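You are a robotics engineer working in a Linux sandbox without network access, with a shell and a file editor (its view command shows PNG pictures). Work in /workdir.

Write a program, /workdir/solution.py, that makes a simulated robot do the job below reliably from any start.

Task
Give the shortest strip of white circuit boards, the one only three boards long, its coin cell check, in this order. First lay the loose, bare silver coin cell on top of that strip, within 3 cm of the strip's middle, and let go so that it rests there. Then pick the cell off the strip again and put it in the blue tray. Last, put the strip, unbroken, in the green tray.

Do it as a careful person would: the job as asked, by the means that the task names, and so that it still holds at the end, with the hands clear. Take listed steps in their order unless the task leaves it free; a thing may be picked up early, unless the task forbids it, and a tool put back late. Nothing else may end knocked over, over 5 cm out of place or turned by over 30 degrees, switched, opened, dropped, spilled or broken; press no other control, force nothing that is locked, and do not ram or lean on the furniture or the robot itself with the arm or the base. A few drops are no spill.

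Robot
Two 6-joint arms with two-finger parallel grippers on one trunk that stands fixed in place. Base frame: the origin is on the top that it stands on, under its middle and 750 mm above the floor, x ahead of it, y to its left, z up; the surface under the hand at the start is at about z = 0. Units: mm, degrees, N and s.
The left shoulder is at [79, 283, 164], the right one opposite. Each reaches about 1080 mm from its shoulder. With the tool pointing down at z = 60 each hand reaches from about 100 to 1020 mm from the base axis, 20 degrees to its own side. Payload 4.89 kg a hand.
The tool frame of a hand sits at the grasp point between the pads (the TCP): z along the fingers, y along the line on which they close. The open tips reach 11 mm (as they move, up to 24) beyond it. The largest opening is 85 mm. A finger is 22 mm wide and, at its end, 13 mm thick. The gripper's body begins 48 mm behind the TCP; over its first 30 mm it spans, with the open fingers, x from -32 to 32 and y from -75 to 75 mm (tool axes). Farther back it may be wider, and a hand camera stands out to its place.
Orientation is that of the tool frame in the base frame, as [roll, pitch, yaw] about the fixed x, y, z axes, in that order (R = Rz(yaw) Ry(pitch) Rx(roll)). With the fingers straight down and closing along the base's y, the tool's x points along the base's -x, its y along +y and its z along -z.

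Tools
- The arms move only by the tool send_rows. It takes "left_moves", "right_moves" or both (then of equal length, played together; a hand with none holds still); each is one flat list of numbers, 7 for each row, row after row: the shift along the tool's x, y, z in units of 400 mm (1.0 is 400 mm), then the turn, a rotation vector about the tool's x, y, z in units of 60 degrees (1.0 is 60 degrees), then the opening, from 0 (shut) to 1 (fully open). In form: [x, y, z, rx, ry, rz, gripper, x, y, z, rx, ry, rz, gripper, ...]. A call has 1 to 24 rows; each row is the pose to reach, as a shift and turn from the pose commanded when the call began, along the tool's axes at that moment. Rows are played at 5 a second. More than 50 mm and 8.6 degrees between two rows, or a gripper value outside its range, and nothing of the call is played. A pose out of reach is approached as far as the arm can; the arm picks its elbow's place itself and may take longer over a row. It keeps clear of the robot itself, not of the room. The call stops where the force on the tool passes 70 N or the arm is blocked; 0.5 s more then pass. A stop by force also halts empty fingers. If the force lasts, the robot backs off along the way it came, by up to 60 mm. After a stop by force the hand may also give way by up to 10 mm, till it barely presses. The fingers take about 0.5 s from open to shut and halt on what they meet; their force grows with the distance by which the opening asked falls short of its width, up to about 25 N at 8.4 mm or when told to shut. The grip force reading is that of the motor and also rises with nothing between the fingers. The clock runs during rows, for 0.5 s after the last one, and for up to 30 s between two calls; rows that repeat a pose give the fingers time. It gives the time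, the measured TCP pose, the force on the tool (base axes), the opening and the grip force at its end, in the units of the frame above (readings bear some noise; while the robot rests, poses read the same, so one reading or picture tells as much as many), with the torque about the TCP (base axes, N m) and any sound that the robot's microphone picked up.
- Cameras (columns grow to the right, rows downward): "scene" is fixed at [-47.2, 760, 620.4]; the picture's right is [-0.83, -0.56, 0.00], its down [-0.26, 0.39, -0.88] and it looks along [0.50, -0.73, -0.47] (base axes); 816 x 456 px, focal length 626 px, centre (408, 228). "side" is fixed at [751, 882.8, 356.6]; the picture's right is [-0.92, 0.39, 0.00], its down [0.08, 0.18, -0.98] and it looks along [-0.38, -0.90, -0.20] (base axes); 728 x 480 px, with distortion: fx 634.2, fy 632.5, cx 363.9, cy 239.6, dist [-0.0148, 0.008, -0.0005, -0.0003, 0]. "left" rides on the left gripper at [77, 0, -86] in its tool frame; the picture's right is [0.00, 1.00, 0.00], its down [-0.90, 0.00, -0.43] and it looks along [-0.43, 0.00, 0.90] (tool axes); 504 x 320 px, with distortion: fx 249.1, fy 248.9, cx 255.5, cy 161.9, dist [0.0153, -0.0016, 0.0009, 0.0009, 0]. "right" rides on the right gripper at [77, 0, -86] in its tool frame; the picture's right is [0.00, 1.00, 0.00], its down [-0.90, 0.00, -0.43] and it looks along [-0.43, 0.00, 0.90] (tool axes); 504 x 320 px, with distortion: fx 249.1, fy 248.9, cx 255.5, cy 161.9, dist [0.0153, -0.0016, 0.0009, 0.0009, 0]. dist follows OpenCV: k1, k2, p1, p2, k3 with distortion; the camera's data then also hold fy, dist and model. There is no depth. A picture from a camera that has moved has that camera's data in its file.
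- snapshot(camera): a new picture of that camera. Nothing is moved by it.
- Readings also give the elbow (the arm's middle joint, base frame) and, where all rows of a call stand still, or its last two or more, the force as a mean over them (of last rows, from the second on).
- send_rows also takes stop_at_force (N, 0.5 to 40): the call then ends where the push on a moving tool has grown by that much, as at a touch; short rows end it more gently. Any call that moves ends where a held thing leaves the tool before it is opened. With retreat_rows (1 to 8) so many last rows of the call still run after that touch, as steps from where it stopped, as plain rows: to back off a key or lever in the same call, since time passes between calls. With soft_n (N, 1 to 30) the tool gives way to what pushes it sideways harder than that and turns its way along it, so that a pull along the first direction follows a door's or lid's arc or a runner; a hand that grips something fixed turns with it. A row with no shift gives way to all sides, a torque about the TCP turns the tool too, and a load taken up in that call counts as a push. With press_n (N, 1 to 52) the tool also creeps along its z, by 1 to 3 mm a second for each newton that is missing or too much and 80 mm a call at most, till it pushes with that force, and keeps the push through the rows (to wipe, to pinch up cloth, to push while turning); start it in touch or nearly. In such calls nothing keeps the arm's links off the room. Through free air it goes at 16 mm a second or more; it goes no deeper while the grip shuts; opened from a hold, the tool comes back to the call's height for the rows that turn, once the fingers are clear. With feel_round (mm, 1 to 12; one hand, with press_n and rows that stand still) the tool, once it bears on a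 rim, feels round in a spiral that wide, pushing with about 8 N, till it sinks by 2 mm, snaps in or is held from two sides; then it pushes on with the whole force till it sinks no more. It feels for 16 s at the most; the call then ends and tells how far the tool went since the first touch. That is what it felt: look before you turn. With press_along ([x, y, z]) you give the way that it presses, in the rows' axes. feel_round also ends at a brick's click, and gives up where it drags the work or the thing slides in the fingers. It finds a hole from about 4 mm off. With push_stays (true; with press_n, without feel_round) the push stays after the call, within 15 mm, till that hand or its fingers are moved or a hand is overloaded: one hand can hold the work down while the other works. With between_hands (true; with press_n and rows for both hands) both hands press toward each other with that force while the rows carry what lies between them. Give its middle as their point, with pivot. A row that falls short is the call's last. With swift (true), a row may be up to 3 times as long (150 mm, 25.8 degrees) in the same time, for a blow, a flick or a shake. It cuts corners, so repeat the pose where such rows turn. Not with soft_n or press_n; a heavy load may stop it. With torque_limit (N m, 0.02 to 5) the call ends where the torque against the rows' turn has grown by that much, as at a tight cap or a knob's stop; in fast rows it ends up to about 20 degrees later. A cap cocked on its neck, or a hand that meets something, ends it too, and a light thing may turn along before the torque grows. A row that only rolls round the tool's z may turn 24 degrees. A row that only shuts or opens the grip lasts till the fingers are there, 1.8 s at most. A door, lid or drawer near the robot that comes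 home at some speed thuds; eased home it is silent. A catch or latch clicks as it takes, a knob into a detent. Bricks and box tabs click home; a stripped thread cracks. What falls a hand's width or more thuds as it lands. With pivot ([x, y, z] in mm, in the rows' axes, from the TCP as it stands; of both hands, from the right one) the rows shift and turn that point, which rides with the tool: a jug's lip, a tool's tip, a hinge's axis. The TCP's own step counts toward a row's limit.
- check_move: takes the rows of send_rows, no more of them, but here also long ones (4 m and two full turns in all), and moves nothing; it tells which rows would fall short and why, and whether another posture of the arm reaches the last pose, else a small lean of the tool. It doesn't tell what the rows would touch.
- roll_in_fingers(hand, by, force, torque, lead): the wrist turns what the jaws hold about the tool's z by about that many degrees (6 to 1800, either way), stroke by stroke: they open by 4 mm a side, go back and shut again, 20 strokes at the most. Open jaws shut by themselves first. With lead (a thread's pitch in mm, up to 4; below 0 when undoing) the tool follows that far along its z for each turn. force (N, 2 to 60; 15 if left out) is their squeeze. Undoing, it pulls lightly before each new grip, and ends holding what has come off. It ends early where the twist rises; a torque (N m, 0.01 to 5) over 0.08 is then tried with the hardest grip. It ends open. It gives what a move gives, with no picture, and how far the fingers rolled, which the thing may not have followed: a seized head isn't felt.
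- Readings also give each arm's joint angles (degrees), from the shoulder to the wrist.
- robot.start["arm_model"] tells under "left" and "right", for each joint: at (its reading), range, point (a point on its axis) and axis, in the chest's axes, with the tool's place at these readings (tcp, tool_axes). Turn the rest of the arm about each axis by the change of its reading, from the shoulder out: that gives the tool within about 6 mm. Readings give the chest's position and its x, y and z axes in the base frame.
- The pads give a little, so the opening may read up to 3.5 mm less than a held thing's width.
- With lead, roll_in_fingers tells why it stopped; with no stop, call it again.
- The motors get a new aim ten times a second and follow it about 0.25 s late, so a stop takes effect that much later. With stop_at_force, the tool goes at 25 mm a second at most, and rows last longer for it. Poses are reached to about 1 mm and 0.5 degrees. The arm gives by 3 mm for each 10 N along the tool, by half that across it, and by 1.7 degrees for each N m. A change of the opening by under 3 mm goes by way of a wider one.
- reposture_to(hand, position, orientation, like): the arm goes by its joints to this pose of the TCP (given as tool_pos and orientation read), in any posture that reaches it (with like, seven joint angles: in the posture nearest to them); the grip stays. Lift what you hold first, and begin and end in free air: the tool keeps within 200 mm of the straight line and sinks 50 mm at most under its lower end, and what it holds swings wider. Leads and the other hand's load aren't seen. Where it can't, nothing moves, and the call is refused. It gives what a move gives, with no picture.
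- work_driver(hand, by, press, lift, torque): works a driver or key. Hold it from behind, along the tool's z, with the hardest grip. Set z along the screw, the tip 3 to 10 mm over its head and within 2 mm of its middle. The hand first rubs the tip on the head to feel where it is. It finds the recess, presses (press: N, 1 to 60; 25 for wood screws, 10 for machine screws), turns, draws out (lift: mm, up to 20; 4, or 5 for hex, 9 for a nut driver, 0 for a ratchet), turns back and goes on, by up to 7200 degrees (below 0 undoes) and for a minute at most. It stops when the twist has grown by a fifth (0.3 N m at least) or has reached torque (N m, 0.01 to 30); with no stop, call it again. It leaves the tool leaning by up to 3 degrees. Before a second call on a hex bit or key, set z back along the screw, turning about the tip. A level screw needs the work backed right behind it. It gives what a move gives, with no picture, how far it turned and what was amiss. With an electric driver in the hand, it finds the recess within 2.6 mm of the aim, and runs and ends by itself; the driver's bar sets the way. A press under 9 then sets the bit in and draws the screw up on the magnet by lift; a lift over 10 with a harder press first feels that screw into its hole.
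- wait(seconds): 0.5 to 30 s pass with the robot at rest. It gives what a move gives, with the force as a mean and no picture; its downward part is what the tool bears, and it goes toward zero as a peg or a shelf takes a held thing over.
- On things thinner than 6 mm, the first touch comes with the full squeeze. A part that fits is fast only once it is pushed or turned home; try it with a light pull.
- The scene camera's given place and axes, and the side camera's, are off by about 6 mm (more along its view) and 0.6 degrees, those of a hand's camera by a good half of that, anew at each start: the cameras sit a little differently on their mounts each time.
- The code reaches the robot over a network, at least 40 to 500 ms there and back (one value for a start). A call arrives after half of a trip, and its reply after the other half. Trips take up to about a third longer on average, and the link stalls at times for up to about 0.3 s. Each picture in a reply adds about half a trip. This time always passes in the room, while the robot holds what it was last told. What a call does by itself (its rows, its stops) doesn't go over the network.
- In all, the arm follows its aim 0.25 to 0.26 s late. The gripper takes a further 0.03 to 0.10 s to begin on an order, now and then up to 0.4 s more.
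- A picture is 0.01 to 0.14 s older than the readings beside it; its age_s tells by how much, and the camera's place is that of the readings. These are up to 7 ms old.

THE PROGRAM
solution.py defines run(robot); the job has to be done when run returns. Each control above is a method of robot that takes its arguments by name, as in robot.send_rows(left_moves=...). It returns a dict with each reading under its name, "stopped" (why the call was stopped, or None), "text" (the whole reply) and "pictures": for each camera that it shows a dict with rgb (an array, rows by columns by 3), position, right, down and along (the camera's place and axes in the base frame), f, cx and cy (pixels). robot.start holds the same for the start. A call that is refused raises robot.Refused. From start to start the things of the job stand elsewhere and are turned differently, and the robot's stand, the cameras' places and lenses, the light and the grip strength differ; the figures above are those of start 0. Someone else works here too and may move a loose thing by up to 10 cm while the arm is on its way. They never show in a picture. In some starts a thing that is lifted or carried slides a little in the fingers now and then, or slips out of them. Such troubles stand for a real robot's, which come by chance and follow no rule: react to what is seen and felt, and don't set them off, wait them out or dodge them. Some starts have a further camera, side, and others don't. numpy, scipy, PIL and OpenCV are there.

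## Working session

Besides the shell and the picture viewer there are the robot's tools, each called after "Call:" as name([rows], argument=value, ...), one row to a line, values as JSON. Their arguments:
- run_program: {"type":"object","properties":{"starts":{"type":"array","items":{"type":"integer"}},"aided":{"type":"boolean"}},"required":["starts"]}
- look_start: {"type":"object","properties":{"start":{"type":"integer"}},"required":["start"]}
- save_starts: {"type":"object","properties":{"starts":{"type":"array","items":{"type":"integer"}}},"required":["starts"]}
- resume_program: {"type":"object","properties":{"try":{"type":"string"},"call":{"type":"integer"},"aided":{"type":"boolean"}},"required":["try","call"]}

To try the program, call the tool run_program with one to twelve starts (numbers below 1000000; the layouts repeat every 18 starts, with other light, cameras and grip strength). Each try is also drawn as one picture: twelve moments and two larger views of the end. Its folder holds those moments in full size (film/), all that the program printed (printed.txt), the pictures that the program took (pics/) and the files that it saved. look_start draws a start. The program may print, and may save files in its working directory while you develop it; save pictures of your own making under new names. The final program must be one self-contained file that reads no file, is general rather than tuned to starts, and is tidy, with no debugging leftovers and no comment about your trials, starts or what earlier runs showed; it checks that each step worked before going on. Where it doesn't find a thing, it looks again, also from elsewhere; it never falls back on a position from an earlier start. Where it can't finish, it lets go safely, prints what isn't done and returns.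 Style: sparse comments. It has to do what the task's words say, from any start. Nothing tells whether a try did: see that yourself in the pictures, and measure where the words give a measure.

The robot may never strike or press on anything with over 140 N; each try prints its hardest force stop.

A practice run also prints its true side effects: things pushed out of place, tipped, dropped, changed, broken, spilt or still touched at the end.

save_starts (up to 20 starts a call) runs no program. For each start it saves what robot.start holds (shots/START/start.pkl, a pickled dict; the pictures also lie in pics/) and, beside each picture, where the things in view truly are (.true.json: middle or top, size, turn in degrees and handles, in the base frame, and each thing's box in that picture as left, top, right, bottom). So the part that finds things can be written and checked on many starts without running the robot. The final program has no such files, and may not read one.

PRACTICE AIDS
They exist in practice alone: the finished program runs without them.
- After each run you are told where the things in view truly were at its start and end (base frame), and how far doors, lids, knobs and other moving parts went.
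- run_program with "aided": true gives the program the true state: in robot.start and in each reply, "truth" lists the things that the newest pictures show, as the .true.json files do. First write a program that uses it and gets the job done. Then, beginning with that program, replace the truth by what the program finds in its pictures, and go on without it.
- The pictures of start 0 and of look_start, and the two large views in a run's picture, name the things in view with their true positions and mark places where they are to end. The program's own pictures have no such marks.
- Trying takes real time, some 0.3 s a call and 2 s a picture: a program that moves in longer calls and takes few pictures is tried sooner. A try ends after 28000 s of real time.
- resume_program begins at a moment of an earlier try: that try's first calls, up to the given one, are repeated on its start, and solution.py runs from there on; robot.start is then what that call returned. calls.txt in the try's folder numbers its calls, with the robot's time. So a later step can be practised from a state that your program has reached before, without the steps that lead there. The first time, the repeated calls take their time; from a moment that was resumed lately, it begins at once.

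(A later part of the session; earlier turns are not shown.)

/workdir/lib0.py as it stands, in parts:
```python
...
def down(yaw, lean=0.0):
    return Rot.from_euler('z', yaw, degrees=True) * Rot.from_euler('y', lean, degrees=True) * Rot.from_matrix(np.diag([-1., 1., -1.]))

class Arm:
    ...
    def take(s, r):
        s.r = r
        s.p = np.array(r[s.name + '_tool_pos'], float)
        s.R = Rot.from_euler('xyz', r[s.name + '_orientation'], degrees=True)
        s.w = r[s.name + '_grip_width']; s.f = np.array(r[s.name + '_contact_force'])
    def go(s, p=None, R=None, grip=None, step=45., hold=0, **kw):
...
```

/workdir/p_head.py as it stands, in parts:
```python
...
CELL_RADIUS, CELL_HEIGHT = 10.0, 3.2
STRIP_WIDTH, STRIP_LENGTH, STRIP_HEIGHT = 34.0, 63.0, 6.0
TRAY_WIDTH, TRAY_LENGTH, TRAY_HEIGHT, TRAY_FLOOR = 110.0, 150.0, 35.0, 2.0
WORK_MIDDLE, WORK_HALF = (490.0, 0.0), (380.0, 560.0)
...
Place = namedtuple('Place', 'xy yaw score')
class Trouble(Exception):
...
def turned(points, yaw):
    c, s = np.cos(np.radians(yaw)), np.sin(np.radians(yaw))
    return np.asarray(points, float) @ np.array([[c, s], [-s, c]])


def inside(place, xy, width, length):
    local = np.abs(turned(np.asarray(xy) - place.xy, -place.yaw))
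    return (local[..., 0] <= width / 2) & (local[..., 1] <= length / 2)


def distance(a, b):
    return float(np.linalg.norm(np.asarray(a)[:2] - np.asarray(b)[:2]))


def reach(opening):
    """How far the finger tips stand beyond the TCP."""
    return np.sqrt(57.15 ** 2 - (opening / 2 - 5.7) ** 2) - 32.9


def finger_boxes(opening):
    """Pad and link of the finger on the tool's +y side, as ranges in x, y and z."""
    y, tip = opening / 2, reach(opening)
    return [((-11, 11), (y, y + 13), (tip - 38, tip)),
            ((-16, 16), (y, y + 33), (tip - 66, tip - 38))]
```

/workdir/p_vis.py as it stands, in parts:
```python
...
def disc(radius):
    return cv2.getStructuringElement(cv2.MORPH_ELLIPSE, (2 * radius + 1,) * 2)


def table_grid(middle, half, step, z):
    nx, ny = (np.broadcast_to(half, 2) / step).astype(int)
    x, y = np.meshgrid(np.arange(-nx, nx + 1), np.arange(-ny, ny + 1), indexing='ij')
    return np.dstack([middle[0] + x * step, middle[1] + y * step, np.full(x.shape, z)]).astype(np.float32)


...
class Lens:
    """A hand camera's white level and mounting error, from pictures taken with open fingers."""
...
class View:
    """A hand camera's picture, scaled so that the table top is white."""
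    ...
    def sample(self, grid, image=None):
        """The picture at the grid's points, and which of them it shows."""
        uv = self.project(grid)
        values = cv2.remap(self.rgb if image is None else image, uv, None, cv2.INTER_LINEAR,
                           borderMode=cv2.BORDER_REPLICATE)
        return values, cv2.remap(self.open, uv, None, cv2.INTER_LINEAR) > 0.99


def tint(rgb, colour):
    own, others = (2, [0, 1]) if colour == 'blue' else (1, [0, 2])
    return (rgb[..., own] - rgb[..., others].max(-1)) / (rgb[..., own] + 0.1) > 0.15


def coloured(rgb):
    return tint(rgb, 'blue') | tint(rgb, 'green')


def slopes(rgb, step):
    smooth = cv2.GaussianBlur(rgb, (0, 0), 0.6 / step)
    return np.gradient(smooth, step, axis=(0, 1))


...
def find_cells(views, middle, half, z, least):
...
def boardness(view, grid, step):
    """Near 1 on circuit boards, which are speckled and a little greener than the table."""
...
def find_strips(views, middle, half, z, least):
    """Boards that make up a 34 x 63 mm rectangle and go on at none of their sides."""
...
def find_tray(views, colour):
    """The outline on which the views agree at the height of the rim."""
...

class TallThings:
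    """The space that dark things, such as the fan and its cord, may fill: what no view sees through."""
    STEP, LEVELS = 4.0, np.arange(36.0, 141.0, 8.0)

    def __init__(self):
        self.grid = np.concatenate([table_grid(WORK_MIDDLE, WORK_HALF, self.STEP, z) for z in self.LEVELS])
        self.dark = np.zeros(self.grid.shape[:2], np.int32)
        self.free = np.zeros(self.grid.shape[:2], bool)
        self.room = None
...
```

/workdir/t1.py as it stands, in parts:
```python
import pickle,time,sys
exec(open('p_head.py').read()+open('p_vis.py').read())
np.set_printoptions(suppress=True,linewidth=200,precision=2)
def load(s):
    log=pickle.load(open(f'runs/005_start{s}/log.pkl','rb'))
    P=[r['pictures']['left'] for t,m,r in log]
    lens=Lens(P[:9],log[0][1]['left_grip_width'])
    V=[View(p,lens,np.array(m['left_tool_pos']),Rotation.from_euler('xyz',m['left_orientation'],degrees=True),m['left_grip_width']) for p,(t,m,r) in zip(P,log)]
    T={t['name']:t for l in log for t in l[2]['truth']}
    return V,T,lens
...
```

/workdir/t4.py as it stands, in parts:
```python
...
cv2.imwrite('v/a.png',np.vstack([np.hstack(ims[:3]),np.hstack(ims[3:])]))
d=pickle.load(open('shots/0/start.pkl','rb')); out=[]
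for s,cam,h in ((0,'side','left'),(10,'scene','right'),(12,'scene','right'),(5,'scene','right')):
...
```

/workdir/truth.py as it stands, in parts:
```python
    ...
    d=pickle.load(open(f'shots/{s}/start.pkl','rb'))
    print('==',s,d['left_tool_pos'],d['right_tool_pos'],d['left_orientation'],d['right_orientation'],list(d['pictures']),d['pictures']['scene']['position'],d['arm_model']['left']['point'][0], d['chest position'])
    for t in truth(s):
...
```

View /workdir/v/a.png

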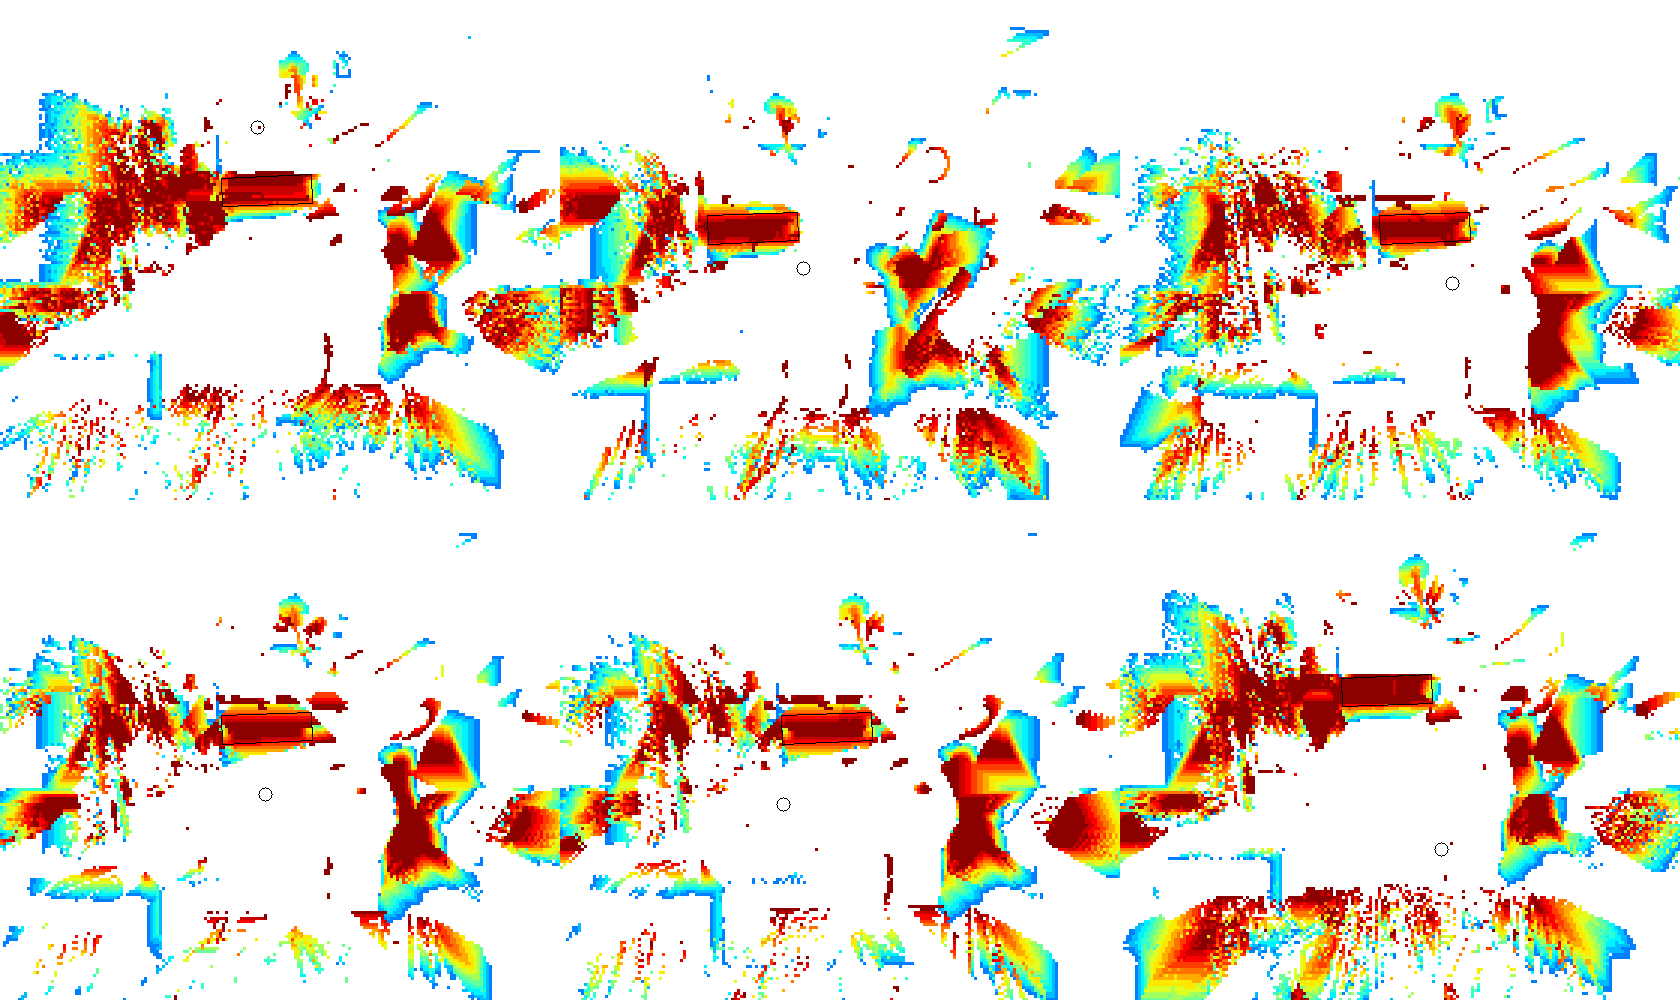

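View /workdir/v/b.png

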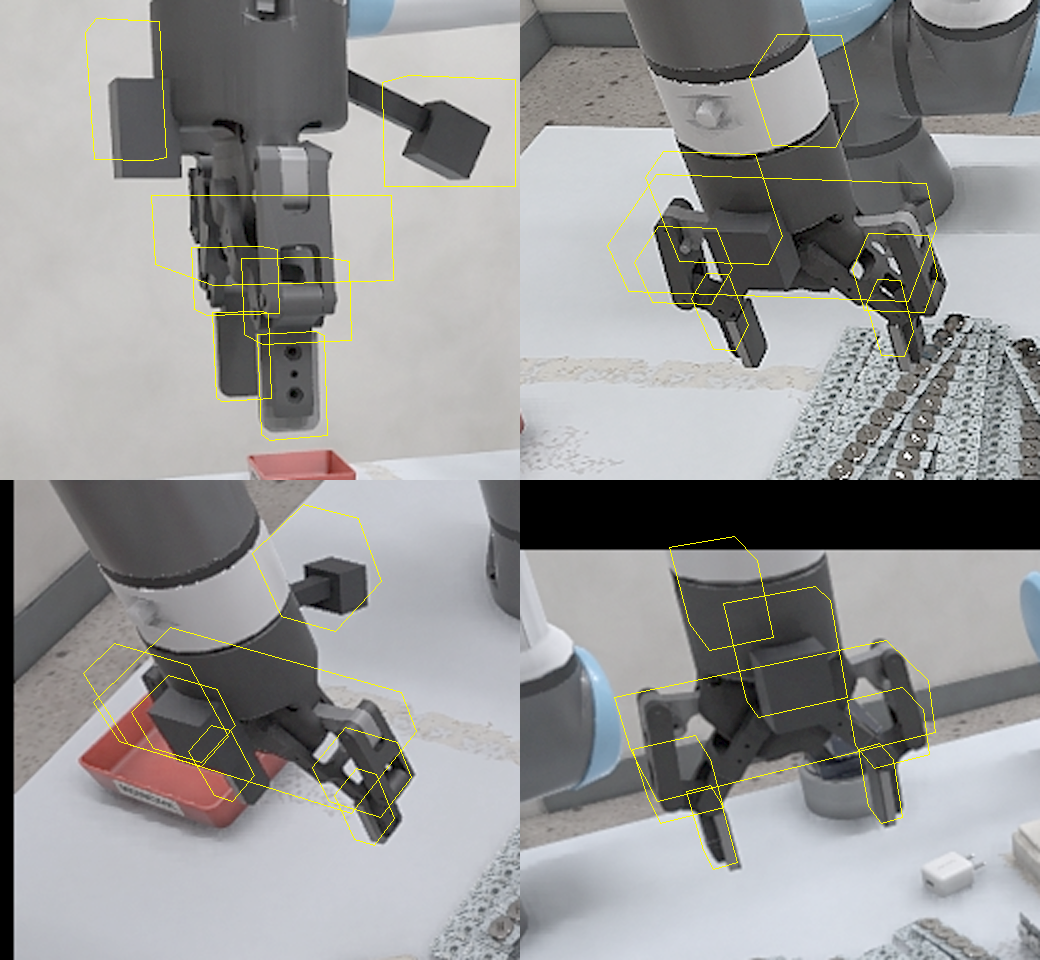

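```bash
cd /workdir; python3 - <<'E'
s=open('p_vis.py').read()
a=s.index('class TallThings')
s=s[:a]+'''def clutter(view, middle, z):
    """Table points around a place that are not bare: sharp edges and dark things."""
    grid = table_grid(middle, 70, 1.0, z)
    rgb, seen = view.sample(grid)
    gx, gy = slopes(rgb, 1.0)
    sharp = np.sqrt((gx * gx + gy * gy).mean(2)) > 0.055 * (cv2.blur(rgb.mean(2), (5, 5)) + 0.1)
    dark = (rgb.mean(2) < 0.4) & ~coloured(rgb)
    return grid[seen & (sharp | dark | (boardness(view, grid, 1.0)[0] > 0.5))][:, :2]


class TallThings:
    """The space that dark things such as the fan may fill: what no view sees through."""
    STEP, RISE, LEVELS = 4.0, 8.0, np.arange(28.0, 133.0, 8.0)

    def __init__(self):
        self.grid = np.concatenate([table_grid(WORK_MIDDLE, WORK_HALF, self.STEP, z) for z in self.LEVELS])
        self.dark = np.zeros(self.grid.shape[:2], np.int32)
        self.free = np.zeros(self.grid.shape[:2], bool)
        self.room = None

    def add(self, view):
        grey = np.where(coloured(view.rgb), 1, view.rgb.mean(2))
        black = cv2.morphologyEx((grey < 0.33).astype(np.uint8), cv2.MORPH_OPEN, disc(1))
        bulk = cv2.morphologyEx(cv2.dilate(black, disc(14)) & (grey < 0.55), cv2.MORPH_CLOSE, disc(6))
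        holes, _ = ndi.label(bulk == 0)
        bulk |= (np.bincount(holes.ravel()) < 3000)[holes]
        values, seen = view.sample(self.grid, bulk.astype(np.float32))
        self.dark += seen & (values > 0.2)
        self.free |= seen & (values <= 0.2)
        self.room = None

    def filled(self):
        solid = ((self.dark >= 2) & ~self.free).reshape(len(self.LEVELS), -1, self.grid.shape[1])
        return np.logical_and.accumulate(solid, 0)

    def clearance(self, points):
        """Distance to the nearest tall thing; below 0 inside one."""
        if self.room is None:
            solid = np.pad(self.filled(), ((0, 5), (0, 0), (0, 0)))
            sizes = (self.RISE, self.STEP, self.STEP)
            self.room = (ndi.distance_transform_edt(~solid, sampling=sizes)
                         - ndi.distance_transform_edt(solid, sampling=sizes))
        index = ((points - self.grid[0, 0]) / (self.STEP, self.STEP, self.RISE))[..., [2, 0, 1]]
        return ndi.map_coordinates(self.room, np.moveaxis(index, -1, 0), order=1, mode='nearest')


'''
open('p_vis.py','w').write(s)
s=open('t4.py').read(); open('t4.py','w').write(s[:s.index("d=pickle.load(open('shots/0")])
E
python3 t4.py >/dev/null; python3 -c "
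import cv2; a=cv2.imread('/workdir/v/a.png'); cv2.imwrite('/workdir/v/a.png',cv2.resize(a,None,fx=.75,fy=.75,interpolation=cv2.INTER_AREA))"
```

```text
(no output)
```

View /workdir/v/a.png

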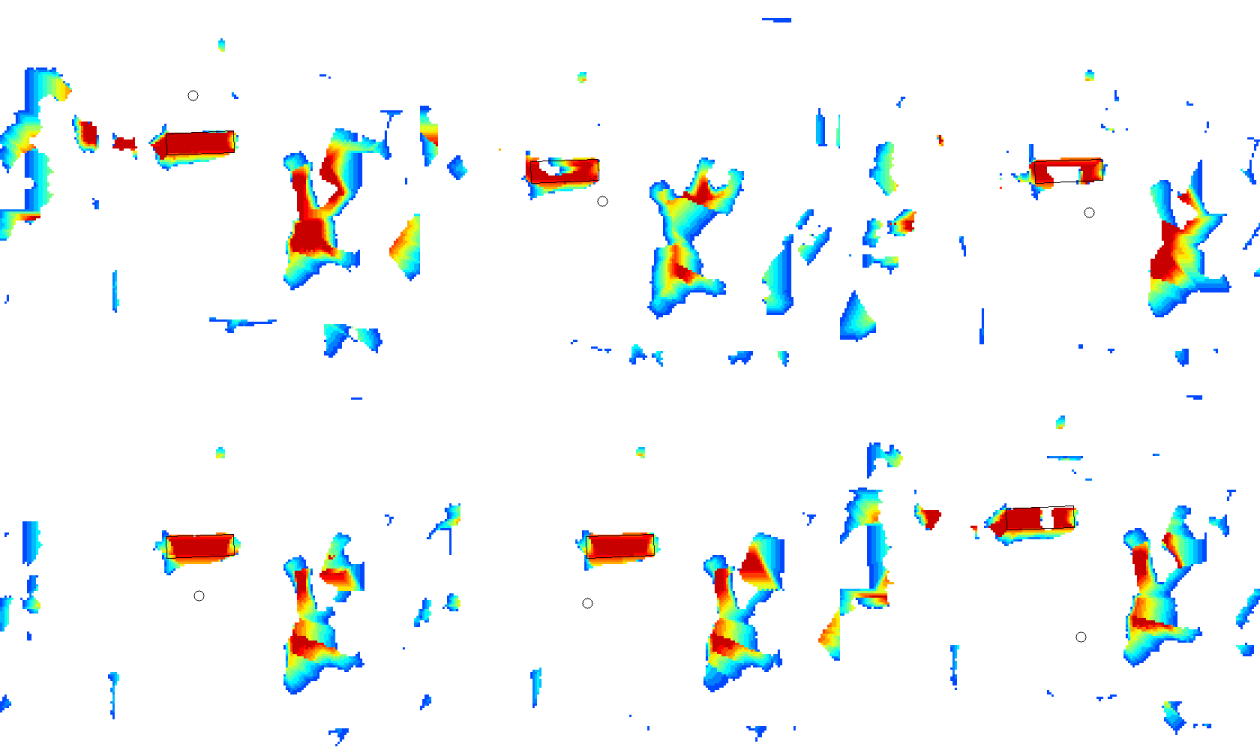

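```bash
cd /workdir; python3 - <<'E'
s=open('p_vis.py').read()
s=s.replace("self.free = np.zeros(self.grid.shape[:2], bool)","self.free = np.zeros(self.grid.shape[:2], np.int32)")
s=s.replace("self.free |= seen","self.free += seen").replace("(grey < 0.55), cv2.MORPH_CLOSE, disc(6))","(grey < 0.6), cv2.MORPH_CLOSE, disc(6))")
s=s.replace("""        solid = ((self.dark >= 2) & ~self.free).reshape(len(self.LEVELS), -1, self.grid.shape[1])
        return np.logical_and.accumulate(solid, 0)
""","""        solid = (self.dark >= 2) & (self.free <= self.dark // 5)
        layers = np.logical_and.accumulate(solid.reshape(len(self.LEVELS), -1, solid.shape[1]), 0).sum(0)
        layers = cv2.morphologyEx(layers.astype(np.uint8), cv2.MORPH_CLOSE, disc(5))
        return layers > np.arange(len(self.LEVELS))[:, None, None]
""")
open('p_vis.py','w').write(s)
E
cat > p_job.py <<'E'
# ---------------------------------------------------------------- arms

def attitude(yaw, lean):
    """Fingers down, closing across the yaw; a lean tips the hand away from its camera's side."""
    return Rotation.from_euler('yz', [180 + lean, yaw], degrees=True)


def hand_points(opening):
    """Points on the hand and its camera, from the middle between the finger tips, in tool axes."""
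    wide = max(63, opening / 2 + 33)
    boxes = finger_boxes(opening) + [((-18, 18), (0, wide), (-85, -42)), ((-32, 32), (0, 38), (-85, -48)),
                                     ((-53, -30), (0, 22), (-125, -80)), ((40, 100), (0, 15), (-125, -82))]
    points = [(x, y, z) for box in boxes for x, y, z in
              np.stack(np.meshgrid(*[np.linspace(*r, 2 + int(np.ptp(r) / 18)) for r in box]), -1).reshape(-1, 3)]
    points += [(39 * np.cos(a), 39 * np.sin(a), z) for a in np.linspace(0, np.pi, 9) for z in (-82, -100)]
    points = np.array(points) - (0, 0, reach(opening))
    return np.vstack([points, points * (1, -1, 1)])


class Hand:
    """One arm. Its place is that of the point between the finger tips."""

    def __init__(self, robot, side):
        self.robot, self.side = robot, side
        self.sign = 1 if side == 'left' else -1
        self.base = np.array(robot.start['arm_model'][side]['point'][0][:2], float)
        self.lens, self.yaw, self.order = None, 0.0, 85.0
        self.read(robot.start)

    def read(self, reply):
        self.tcp = np.array(reply[self.side + '_tool_pos'], float)
        self.turn = Rotation.from_euler('xyz', reply[self.side + '_orientation'], degrees=True)
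        self.opening = float(reply[self.side + '_grip_width'])
        self.tip = self.tcp + self.turn.apply([0, 0, reach(self.opening)])
        closing, along = self.turn.apply([[0, 1, 0], [0, 0, 1]])
        self.yaw += (np.degrees(np.arctan2(-closing[0], closing[1])) - self.yaw + 180) % 360 - 180
        self.lean = float(np.degrees(np.arcsin(-turned(along[:2], -self.yaw)[0])))
        return reply.get('stopped')

    def yaw_range(self, xy):
        way = np.asarray(xy)[:2] - self.base
        middle = np.degrees(np.arctan2(way[1], way[0]) + self.sign * np.arcsin(133 / max(np.hypot(*way), 200)))
        return middle - 165, middle + 165

    def play(self, poses, **options):
        rows, back = [], self.turn.inv()
        for tcp, turn in poses:
            rows += [*(back.apply(tcp - self.tcp) / 400), *((back * turn).as_rotvec(degrees=True) / 60),
                     self.order / 85]
        return self.read(self.robot.send_rows(**{self.side + '_moves': [float(v) for v in rows]}, **options))

    def move(self, tip, yaw=None, lean=None, step=40.0, touch=None):
        """Goes in a straight line; returns why it stopped early, if it did."""
        yaw, lean = self.yaw if yaw is None else yaw, self.lean if lean is None else lean
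        goal = np.r_[tip - attitude(yaw, lean).apply([0, 0, reach(self.opening)]), yaw, lean]
        for _ in range(12):
            start = np.r_[self.tcp, self.yaw, self.lean]
            way = goal - start
            count = int(max(np.linalg.norm(way[:3]) / step, np.linalg.norm(way[3:]) / 7.5)) + 1
            states = [start + way * k / count for k in range(1, min(count, 20) + 1)]
            poses = [(s[:3], attitude(*s[3:])) for s in states + states[-1:]]
            stopped = self.play(poses, **({'stop_at_force': touch} if touch else {}))
            if stopped or count <= 20:
                return stopped
        return 'no headway'

    def set_fingers(self, opening):
        self.order = opening
        self.play([(self.tcp, self.turn)] * 4)

    def picture(self):
        picture = self.robot.snapshot(camera=self.side)['pictures'][self.side]
        return picture, self.tcp, self.turn, self.opening

    def view(self):
        picture, *pose = self.picture()
        return View(picture, self.lens, *pose)


# ---------------------------------------------------------------- the job

Load = namedtuple('Load', 'name width gap')
Grasp = namedtuple('Grasp', 'yaw lean shift')
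CELL = Load('cell', 2 * CELL_RADIUS, 33.0)
STRIP = Load('strip', STRIP_WIDTH, 50.0)
LOOK_Z, SAFE_Z, CARRY_Z, HOVER, TOUCH = 150.0, 160.0, 55.0, 22.0, 3.0


class Job:
    def __init__(self, robot):
        self.robot = robot
        self.hands = [Hand(robot, 'left'), Hand(robot, 'right')]
        self.hand, self.load, self.hold = None, None, None
        self.tall = TallThings()
        self.cell, self.strip, self.trays = None, None, {}
        self.views, self.last_view, self.blocked = [], None, []

    # -- getting about

    def rise(self, z):
        if self.hand.tip[2] < z - 5:
            self.hand.move(np.r_[self.hand.tip[:2], z], step=25)

    def fly(self, tip, yaw, lean=0.0):
        """A move above everything on the bench."""
        hand = self.hand
        self.rise(LOOK_Z)
        for _ in range(2):
            hand.move(np.asarray(tip, float), yaw, lean)
            if np.linalg.norm(hand.tip - tip) < 8:
                break

    def park(self):
        self.fly([*(self.hand.base + (380, 60 * self.hand.sign)), 280], 0.0)

    def use(self, hand):
        if hand is not self.hand:
            if self.hand:
                self.park()
            self.hand = hand

    def use_nearest(self, *places):
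        def stretch(hand):
            return max(distance(hand.base, xy) for xy in places)
        if not self.load and stretch(self.hand) > 810:
            self.use(min(self.hands, key=stretch))

    def yaws(self, xy, yaws):
        low, high = self.hand.yaw_range(xy)
        return [y + k for y in yaws for k in (-360, 0, 360) if low <= y + k <= high]

    # -- looking

    def survey(self, offset=(0, 0), yaw=0.0):
        """Pictures of the bench; an empty hand hands over to the other for its half."""
        self.views = []
        for hand in [self.hand] if self.load else self.hands[::-1]:
            self.use(hand)
            if not self.load:
                self.rise(LOOK_Z)
                hand.set_fingers(85.0)
            stops = [(610, 290, 0), (610, 90, 0), (540, 60, 25), (540, 260, 25), (380, 260, 25), (380, 70, 25)]
            shots = []
            for x, y, lean in stops:
                self.fly([x + offset[0], hand.sign * y + offset[1], 220], hand.sign * yaw, lean)
                shots.append(hand.picture())
            hand.lens = hand.lens or Lens([shot[0] for shot in shots], hand.opening)
            self.views += [View(picture, hand.lens, *pose) for picture, *pose in shots]
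        for view in self.views:
            self.tall.add(view)
        for colour in ('blue', 'green'):
            self.trays[colour] = find_tray(self.views, colour) or self.trays.get(colour)

    def surveys(self):
        """The newest survey's views, then new ones from more and more other places."""
        yield self.views
        for offset, yaw in (((0, 0), 0.0), ((-70, 40), 25.0), ((20, -50), -25.0)):
            self.survey(offset, yaw)
            yield self.views

    def look_at(self, xy, z=LOOK_Z, turn=0.0):
        """A picture from above a place, from a side on which nothing tall hides it."""
        self.use_nearest(xy)
        hand = self.hand

        def cost(yaw):
            sight = np.linspace(np.r_[xy, 0], np.r_[xy + turned((-57, 0), yaw), z + 110], 20)[3:10]
            return max(0, 22 - self.tall.clearance(sight).min()) + abs(yaw - hand.yaw - turn) / 30
        yaw = min(self.yaws(xy, hand.yaw + turn + np.arange(-180, 180, 45)), key=cost)
        self.fly(np.r_[xy + turned((20, 0), yaw), z], yaw)
        self.last_view = hand.view()
        self.tall.add(self.last_view)
        return self.last_view

    def tray_under(self, xy):
        return next((t for t in self.trays.values() if t and inside(t, xy, TRAY_WIDTH, TRAY_LENGTH)), None)

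    def on_strip(self, xy):
        return self.strip is not None and inside(self.strip, xy, STRIP_WIDTH, STRIP_LENGTH)

    def floor_at(self, xy):
        return TRAY_FLOOR if self.tray_under(xy) else 0.0

    def under_cell(self, xy):
        return self.floor_at(xy) + (STRIP_HEIGHT if self.on_strip(xy) else 0.0)

    def see_cell(self, view, xy, half):
        found = find_cells([view], xy, half, self.under_cell(xy) + CELL_HEIGHT, 0.3)
        return found[0] if found else None

    def see_strip(self, view, xy, half):
        found = find_strips([view], xy, half, self.floor_at(xy) + STRIP_HEIGHT, 0.45)
        return found[0] if found else None

    def confirm(self, see, xy, half):
        """Looks at a place until the thing is seen well in the middle of the picture."""
        for _ in range(3):
            found = see(self.look_at(xy), xy, half)
            if not found or distance(found.xy, xy) < 15:
                return found
            xy = found.xy
        return None

    def locate(self, name, last, see, find):
        found = last and self.confirm(see, last.xy, 95)
        if found:
            return found
        for views in self.surveys():
            for guess in find(views):
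                found = self.confirm(see, guess.xy, 30)
                if found:
                    return found
        raise Trouble(f'the {name} is nowhere to be seen')

    def locate_cell(self):
        self.cell = self.locate('cell', self.cell, self.see_cell,
                                lambda views: find_cells(views, WORK_MIDDLE, WORK_HALF, CELL_HEIGHT, 0.4)[:3])

    def locate_strip(self):
        self.strip = self.locate('strip', self.strip, self.see_strip,
                                 lambda views: find_strips(views, WORK_MIDDLE, WORK_HALF, STRIP_HEIGHT, 0.35)[:2])

    def locate_tray(self, colour):
        last = self.trays.get(colour)
        found = last and find_tray([self.look_at(last.xy, 240)], colour)
        if not found or found.score < -30:
            found = next(filter(None, (find_tray(views, colour) for views in self.surveys())), None)
        if not found:
            raise Trouble(f'the {colour} tray is nowhere to be seen')
        self.trays[colour] = found

    # -- choosing how to come down

    def low_things(self, xy):
        points = [clutter(self.last_view, xy, self.floor_at(xy) + 3)]
        grid = table_grid(xy, 70, 2.0, 0)[..., :2]
        for tray in filter(None, self.trays.values()):
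            points.append(grid[inside(tray, grid, TRAY_WIDTH, TRAY_LENGTH)
                               & ~inside(tray, grid, TRAY_WIDTH - 14, TRAY_LENGTH - 14)])
        points = np.vstack(points)
        if self.on_strip(xy):
            return points[~inside(self.strip, points, STRIP_WIDTH + 10, STRIP_LENGTH + 10)]
        return points[np.linalg.norm(points - xy, axis=1) > CELL_RADIUS + 4]

    def crowding(self, tip, yaw, lean, opening, low=()):
        """How badly the hand would fit at this pose."""
        room = self.tall.clearance(tip + attitude(yaw, lean).apply(hand_points(opening))).min()
        cost = max(0, 20 - room) ** 2
        if len(low):
            beyond = np.abs(turned(low - tip[:2], -yaw)) - (11, opening / 2 + 13)
            cost += 3 * max(0, 9 - np.sort(beyond.max(1))[:6].mean()) ** 2
        for xy, bad in self.blocked:
            if distance(xy, tip) < 12:
                cost += 500 * np.exp(-(((yaw - bad + 180) % 360 - 180) / 25) ** 2) / (1 + abs(lean) / 3)
        return cost

    def plan(self, xy, z, load, yaws, then=None):
        """The grasp with the most room; the hand leans or stands off only where it has to."""
        low, options = self.low_things(xy), []
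        for yaw in self.yaws(xy, yaws):
            for lean, shift in ((0, 0), (0, 4), (0, -4), (4, 2), (-4, -2), (7, 2), (-7, -2)):
                tip = np.r_[xy + turned((shift, 0), yaw), z]
                cost = self.crowding(tip, yaw, lean, load.gap, low) + 6 * abs(shift) + 2.5 * lean ** 2
                cost += (abs(yaw - self.hand.yaw) + abs(yaw - (yaw if then is None else then))) / 40
                options.append((cost, Grasp(yaw, lean, shift)))
        return min(options)[1]

    # -- taking and putting

    def holding(self):
        return self.load.width - 5 < self.hand.opening < self.load.width + 4

    def descend(self, xy, z, grasp):
        """Feels its way down to the tips' height z; returns whether it touched anything."""
        hand = self.hand
        lift = 11 * abs(np.sin(np.radians(grasp.lean)))
        tip = np.r_[xy + turned((grasp.shift, 0), grasp.yaw), z + lift]
        far = np.linalg.norm(tip - hand.tip) > 30
        stopped = hand.move(tip, grasp.yaw, grasp.lean, step=5.0 if far else 2.0, touch=TOUCH)
        return bool(stopped), hand.tip[2] - lift

    def back_off(self, xy, yaw):
        self.blocked.append((xy, yaw))
        self.rise(LOOK_Z)
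        return False

    def pick(self, load, place, floor, grasp, see):
        hand = self.hand
        self.fly(np.r_[place.xy + turned((grasp.shift, 0), grasp.yaw), LOOK_Z], grasp.yaw, grasp.lean)
        hand.set_fingers(load.gap)
        top = floor + (HOVER if load is CELL else CARRY_Z)
        if self.descend(place.xy, top, grasp)[0]:
            return self.back_off(place.xy, grasp.yaw)
        now = see(hand.view(), place.xy, 8)
        if not now or distance(now.xy, place.xy) > 6:
            self.rise(LOOK_Z)
            return False
        if self.descend(now.xy, floor + 10, grasp)[0]:
            return self.back_off(place.xy, grasp.yaw)
        touched, z = self.descend(now.xy, floor - 2.5, grasp)
        if z > floor + 2.5:
            return self.back_off(place.xy, grasp.yaw)
        self.descend(now.xy, (z if touched else floor) + reach(load.width) - reach(load.gap) + 0.2, grasp)
        hand.set_fingers(0.0)
        self.load, self.hold = load, grasp
        if self.holding():
            hand.move(hand.tip + (0, 0, 12), step=4.0)
        if self.holding():
            return True
        self.let_go()
        return False

    def let_go(self):
        self.hand.set_fingers(self.load.gap)
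        self.load = None
        self.hand.move(self.hand.tip + (0, 0, 15), step=5.0)
        self.rise(LOOK_Z)

    def lost(self):
        """Notes where the load left the fingers, if it has."""
        if self.holding():
            return False
        place = Place(self.hand.tip[:2].copy(), self.hand.yaw, 0.0)
        if self.load is CELL:
            self.cell = place
        else:
            self.strip = place
        print(f'The {self.load.name} slipped out of the fingers.')
        self.let_go()
        return True

    def carry(self, xy, yaw):
        """Carries the load as low as the things on the way allow."""
        hand, lean = self.hand, self.hold.lean
        points = hand_points(hand.opening)
        way = np.linspace(np.r_[hand.tip[:2], hand.yaw], np.r_[xy, yaw], 25)
        swept = np.array([attitude(w[2], lean).apply(points) + (w[0], w[1], 0) for w in way])
        z = next((z for z in np.arange(CARRY_Z, SAFE_Z, 10) if self.tall.clearance(swept + (0, 0, z)).min() > 14),
                 SAFE_Z)
        self.rise(z)
        if self.holding():
            hand.move(np.r_[xy, max(z, hand.tip[2])], yaw, lean, step=25)
        return not self.lost()

    def put(self, xy, floor, yaw):
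        grasp = self.hold._replace(yaw=yaw)
        if not self.carry(xy + turned((grasp.shift, 0), yaw), yaw):
            return False
        touched, z = self.descend(xy, floor + 10, grasp)
        if not touched and self.holding():
            touched, z = self.descend(xy, floor - 2.5, grasp)
        if self.lost():
            return False
        if z > floor + 9:
            self.blocked.append((xy, yaw))
            self.rise(CARRY_Z)
            return False
        self.let_go()
        return True

    def put_yaw(self, xy, z, yaws):
        return min(self.yaws(xy, yaws), key=lambda yaw: abs(yaw - self.hand.yaw) / 15 + self.crowding(
            np.r_[xy, z], yaw, self.hold.lean, self.load.gap))

    def pick_cell(self, bound_for):
        self.use_nearest(self.cell.xy, bound_for)
        xy = self.cell.xy
        floor = self.under_cell(xy)
        yaws = self.strip.yaw + (np.array([0, 180]) if self.on_strip(xy) else np.arange(0, 360, 10))
        return self.pick(CELL, self.cell, floor, self.plan(xy, floor, CELL, yaws), self.see_cell)

    def pick_strip(self, bound_for):
        self.use_nearest(self.strip.xy, bound_for)
        xy = self.strip.xy
        floor = self.floor_at(xy)
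        grasp = self.plan(xy, floor, STRIP, self.strip.yaw + np.array([-90, 90]))
        return self.pick(STRIP, self.strip, floor, grasp, self.see_strip)

    def lay_on_strip(self):
        """Looks for the strip once more on arrival, with the cell in hand."""
        for _ in range(5):
            yaw = self.put_yaw(self.strip.xy, STRIP_HEIGHT, self.strip.yaw + np.array([0, 180]))
            if not self.carry(self.strip.xy + turned((25, 0), yaw), yaw):
                return
            now = self.see_strip(self.hand.view(), self.strip.xy, 12)
            if now and abs((now.yaw - self.strip.yaw + 90) % 180 - 90) < 15:
                self.strip = now
                if self.put(now.xy, self.under_cell(now.xy), yaw):
                    self.cell = now
            else:
                self.locate_strip()
            if not self.load or self.lost():
                return
        raise Trouble('the cell could not be laid on the strip')

    def put_in_tray(self, colour):
        """Looks on arrival whether the tray's floor is still below."""
        for _ in range(5):
            tray, load = self.trays[colour], self.load
            yaw = self.put_yaw(tray.xy, TRAY_FLOOR, tray.yaw + np.arange(0, 360, 90))
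            if not self.carry(tray.xy + turned((20, 0), yaw), yaw):
                return
            grid = table_grid(tray.xy, 80, 3.0, 20)
            rgb, seen = self.hand.view().sample(grid)
            seen &= inside(tray, grid[..., :2], TRAY_WIDTH - 16, TRAY_LENGTH - 16)
            if seen.sum() > 100 and tint(rgb, colour)[seen].mean() > 0.85:
                if self.put(tray.xy, TRAY_FLOOR, yaw):
                    setattr(self, load.name, Place(tray.xy, yaw + 90, 0.0))
            else:
                self.locate_tray(colour)
            if not self.load or self.lost():
                return
        raise Trouble(f'the {self.load.name} could not be put in the {colour} tray')

    # -- the three steps, each repeated until a picture shows it done

    def in_tray(self, place, colour):
        return inside(self.trays[colour], place.xy, TRAY_WIDTH - 10, TRAY_LENGTH - 10)

    def cell_onto_strip(self):
        for _ in range(10):
            self.locate_strip()
            self.locate_cell()
            if inside(self.strip, self.cell.xy, STRIP_WIDTH - 10, 40):
                return
            if self.pick_cell(self.strip.xy):
                self.lay_on_strip()
        raise Trouble('the cell does not stay on the strip')

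    def cell_into_tray(self):
        for attempt in range(10):
            if attempt:
                self.locate_cell()
            if self.in_tray(self.cell, 'blue'):
                return
            if self.pick_cell(self.trays['blue'].xy):
                self.put_in_tray('blue')
        raise Trouble('the cell does not get into the blue tray')

    def strip_into_tray(self):
        for _ in range(10):
            self.locate_strip()
            if self.in_tray(self.strip, 'green'):
                return
            if self.pick_strip(self.trays['green'].xy):
                self.put_in_tray('green')
        raise Trouble('the strip does not get into the green tray')

    def prepare(self):
        self.hand = self.hands[0]
        self.survey()
        for colour in ('blue', 'green'):
            if not self.trays[colour]:
                self.locate_tray(colour)

    def stand_clear(self):
        if self.load:
            self.hand.move(np.r_[self.hand.tip[:2], 0.0], step=5.0, touch=TOUCH)
            self.let_go()
        self.rise(SAFE_Z + 40)


def run(robot):
    job = Job(robot)
    steps = [('lay the cell on the strip', job.cell_onto_strip),
             ('put the cell in the blue tray', job.cell_into_tray),
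             ('put the strip in the green tray', job.strip_into_tray)]
    try:
        job.prepare()
        while steps:
            steps[0][1]()
            steps.pop(0)
        print('Done: the cell was laid on the strip and is in the blue tray; the strip is in the green tray.')
    except (Trouble, robot.Refused) as trouble:
        print(f'Stopped: {trouble}. Not done: ' + '; '.join(name for name, _ in steps) + '.')
    job.stand_clear()
E
cat > p_dev.py <<'E'


# ---- development logging
import pickle as _pk, traceback as _tb, functools as _ft
_run = run
def run(robot):
    out = open('trace.txt', 'w'); views = []; state = {'t': 0, 'depth': 0, 'n': 0, 'truth': {}}
    np.set_printoptions(suppress=True, precision=1, linewidth=200)
    def log(*a): print('%6.1f #%d' % (state['t'], state['n']), '  ' * state['depth'], *a, file=out, flush=True)
    def short(v):
        if isinstance(v, Place): return 'P(%.1f,%.1f y%.0f s%.2f)' % (*v.xy, v.yaw, v.score)
        if isinstance(v, Grasp): return 'G(%.0f,%.0f,%.0f)' % v
        if isinstance(v, Load): return v.name
        if isinstance(v, (float, np.floating)): return '%.1f' % v
        if isinstance(v, np.ndarray): return str(v) if v.size < 5 else '..'
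        if isinstance(v, (tuple, list)): return '(' + ' '.join(short(x) for x in v) + ')'
        if isinstance(v, (str, int, bool, np.bool_)) or v is None: return str(v)
        return '.'
    def truth(r):
        for t in r.get('truth', []):
            k = t['name'] + (str(len([1 for u in r['truth'][:r['truth'].index(t)] if u['name'] == t['name']])) if 'tray' in t['name'] else '')
            if ('coin' in k or 'shortest' in k or 'tray' in k):
                v = (t['centre'], t.get('yaw'), t.get('tilt'))
                if state['truth'].get(k) != v and 'tray' not in k: log('TRUTH', k[:8], *v)
                state['truth'][k] = v
    class R:
        start, Refused = robot.start, robot.Refused
        def send_rows(s, **k):
            r = robot.send_rows(**k); state['t'] = r['time_s']; state['n'] += 1; h = 'left' if 'left_moves' in k else 'right'
            extra = [l for l in r['text'].split('\n') if 'reach' in l or 'sound' in l or 'heard' in l]
            log('>', h[0], len(k[h + '_moves']) // 7, r[h + '_tool_pos'], 'w', r[h + '_grip_width'], 'F', r[h + '_contact_force'][2], (r['stopped'] or '')[:110], *extra); truth(r); return r
        def wait(s, **k):
            r = robot.wait(**k); state['t'] = r['time_s']; state['n'] += 1; return r
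        def snapshot(s, **k):
            r = robot.snapshot(**k); state['n'] += 1; log('snap', len(views)); truth(r); state['last'] = r; return r
    def wrap(cls, name):
        f = getattr(cls, name)
        @_ft.wraps(f)
        def g(self, *a, **k):
            quiet = name in ('see_cell', 'see_strip', 'plan', 'descend', 'put_yaw')
            if not quiet: log(name, short(a))
            state['depth'] += 1
            try: r = f(self, *a, **k)
            finally: state['depth'] -= 1
            if quiet or r is not None: log(name, short(a) if quiet else '', '=>', short(r))
            return r
        setattr(cls, name, g)
    for n in dir(Job):
        if n in ('survey see_cell see_strip locate_cell locate_strip locate_tray plan pick put carry descend put_yaw lay_on_strip put_in_tray cell_onto_strip cell_into_tray strip_into_tray back_off park').split(): wrap(Job, n)
    _pic = Hand.picture
    def picture(self):
        p = _pic(self); q = dict(p[0]); q['rgb'] = np.asarray(q['rgb'], np.uint8)
        views.append((self.side, q, p[1], p[2].as_quat(), p[3], dict(state['truth']))); return p
    Hand.picture = picture
    try: _run(R())
    except Exception: log(_tb.format_exc()); raise
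    finally: _pk.dump(views, open('views.pkl', 'wb'))
E
cat > mk.sh <<'E'
#!/bin/sh
cd /workdir; cat p_head.py p_vis.py p_job.py > solution.py; [ "$1" = final ] || cat p_dev.py >> solution.py; python3 -c "import solution"
E
chmod +x mk.sh; ./mk.sh; python3 -c "
from solution import *
print(attitude(0,0).as_matrix().round(2), attitude(30,25).as_matrix().round(2))
from lib0 import down; print(down(30,25).as_matrix().round(2)); print(hand_points(33).shape)"
```

```text
[[-1.  0.  0.]
 [ 0.  1.  0.]
 [-0.  0. -1.]] [[-0.78 -0.5  -0.37]
 [-0.45  0.87 -0.21]
 [ 0.42  0.   -0.91]]
[[-0.78 -0.5  -0.37]
 [-0.45  0.87 -0.21]
 [ 0.42  0.   -0.91]]
(610, 3)
```

Call:
run_program(starts=[5], aided=true)

```text
start 5: the program ran to its end; ended at 282 s after 146 calls; force stops 0; side effects: none; picture: runs/006_start5/film.png
truly, at the start (base frame, mm): coin cell middle [594.0, 148.0, 2.0], turned -103.0 degrees; shortest circuit board strip middle [560.0, 87.0, 3.0], turned 9.0 degrees; parts tray middle [695.0, -120.0, 18.0], turned 90.0 degrees; parts tray middle [675.0, 50.0, 18.0], turned 90.0 degrees; camera rig middle [614.0, 327.0, 22.0], turned 90.0 degrees; camera lead middle [545.0, 296.0, 3.0]; camera lead middle [514.0, 353.0, 11.0]; camera lead middle [516.0, 365.0, 12.0]; bundled lead middle [481.0, 294.0, 11.0], turned 90.0 degrees; camera lead middle [523.0, 369.0, 3.0]; small circuit board middle [493.0, 221.0, 3.0], turned -155.0 degrees; camera lead middle [730.0, 220.0, 3.0]; strip of 14 circuit boards middle [423.0, -151.0, 17.0], turned -82.0 degrees; strip of 13 circuit boards middle [416.0, -218.0, 27.0], turned 74.0 degrees; strip of 14 circuit boards middle [429.0, -210.0, 16.0], turned -91.0 degrees; record button middle [435.0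, 383.0, 42.0], slid to -0.0 (shut 0.0, open 2.0)
truly, at the end (base frame, mm): coin cell middle [559.0, 86.0, 8.0], turned -93.0 degrees; shortest circuit board strip middle [560.0, 86.0, 3.0], turned 9.0 degrees; parts tray middle [695.0, -120.0, 18.0], turned 90.0 degrees; parts tray middle [675.0, 50.0, 18.0], turned 90.0 degrees; fume fan middle [413.0, 115.0, 60.0], turned 92.0 degrees; fan rotor middle [412.0, 115.0, 60.0], turned to 0.0 degrees (shut 0.0, open 360.0); small circuit board middle [493.0, 221.0, 3.0], turned -155.0 degrees; camera rig middle [614.0, 327.0, 22.0], turned 90.0 degrees; camera lead middle [545.0, 296.0, 3.0]; bundled lead middle [481.0, 294.0, 11.0], turned 90.0 degrees; camera lead plug middle [739.0, 120.0, 3.0], turned 90.0 degrees; camera lead middle [730.0, 220.0, 3.0]; strip of 6 circuit boards middle [402.0, 50.0, 17.0], turned -86.0 degrees; camera lead middle [514.0, 353.0, 11.0]; camera lead middle [516.0, 365.0, 12.0]; parts tray middle [460.0, -610.0, 18.0], turned 87.0 degrees
truly, parts that move: record button slides from 0 (shut) to 2 (open) mm: -0 at the start, -0 to -0 on the way, -0 at the end; clipper lever turns from 0 (shut) to 35 (open) degrees: -0 at the start, -0 to -0 on the way, -0 at the end; door key turns from -100 (shut) to 100 (open) degrees: 0 at the start, 0 to 0 on the way, 0 at the end; nail clipper turns from -100 (shut) to 100 (open) degrees: 0 at the start, 0 to 0 on the way, 0 at the end; fan rotor turns from 0 (shut) to 360 (open) degrees: 0 at the start, 0 to 0 on the way, 0 at the end; socket switch turns from -11 (shut) to 11 (open) degrees: -11 at the start, -11 to -11 on the way, -11 at the end
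Stopped: the cell does not stay on the strip. Not done: lay the cell on the strip; put the cell in the blue tray; put the strip in the green tray.
```

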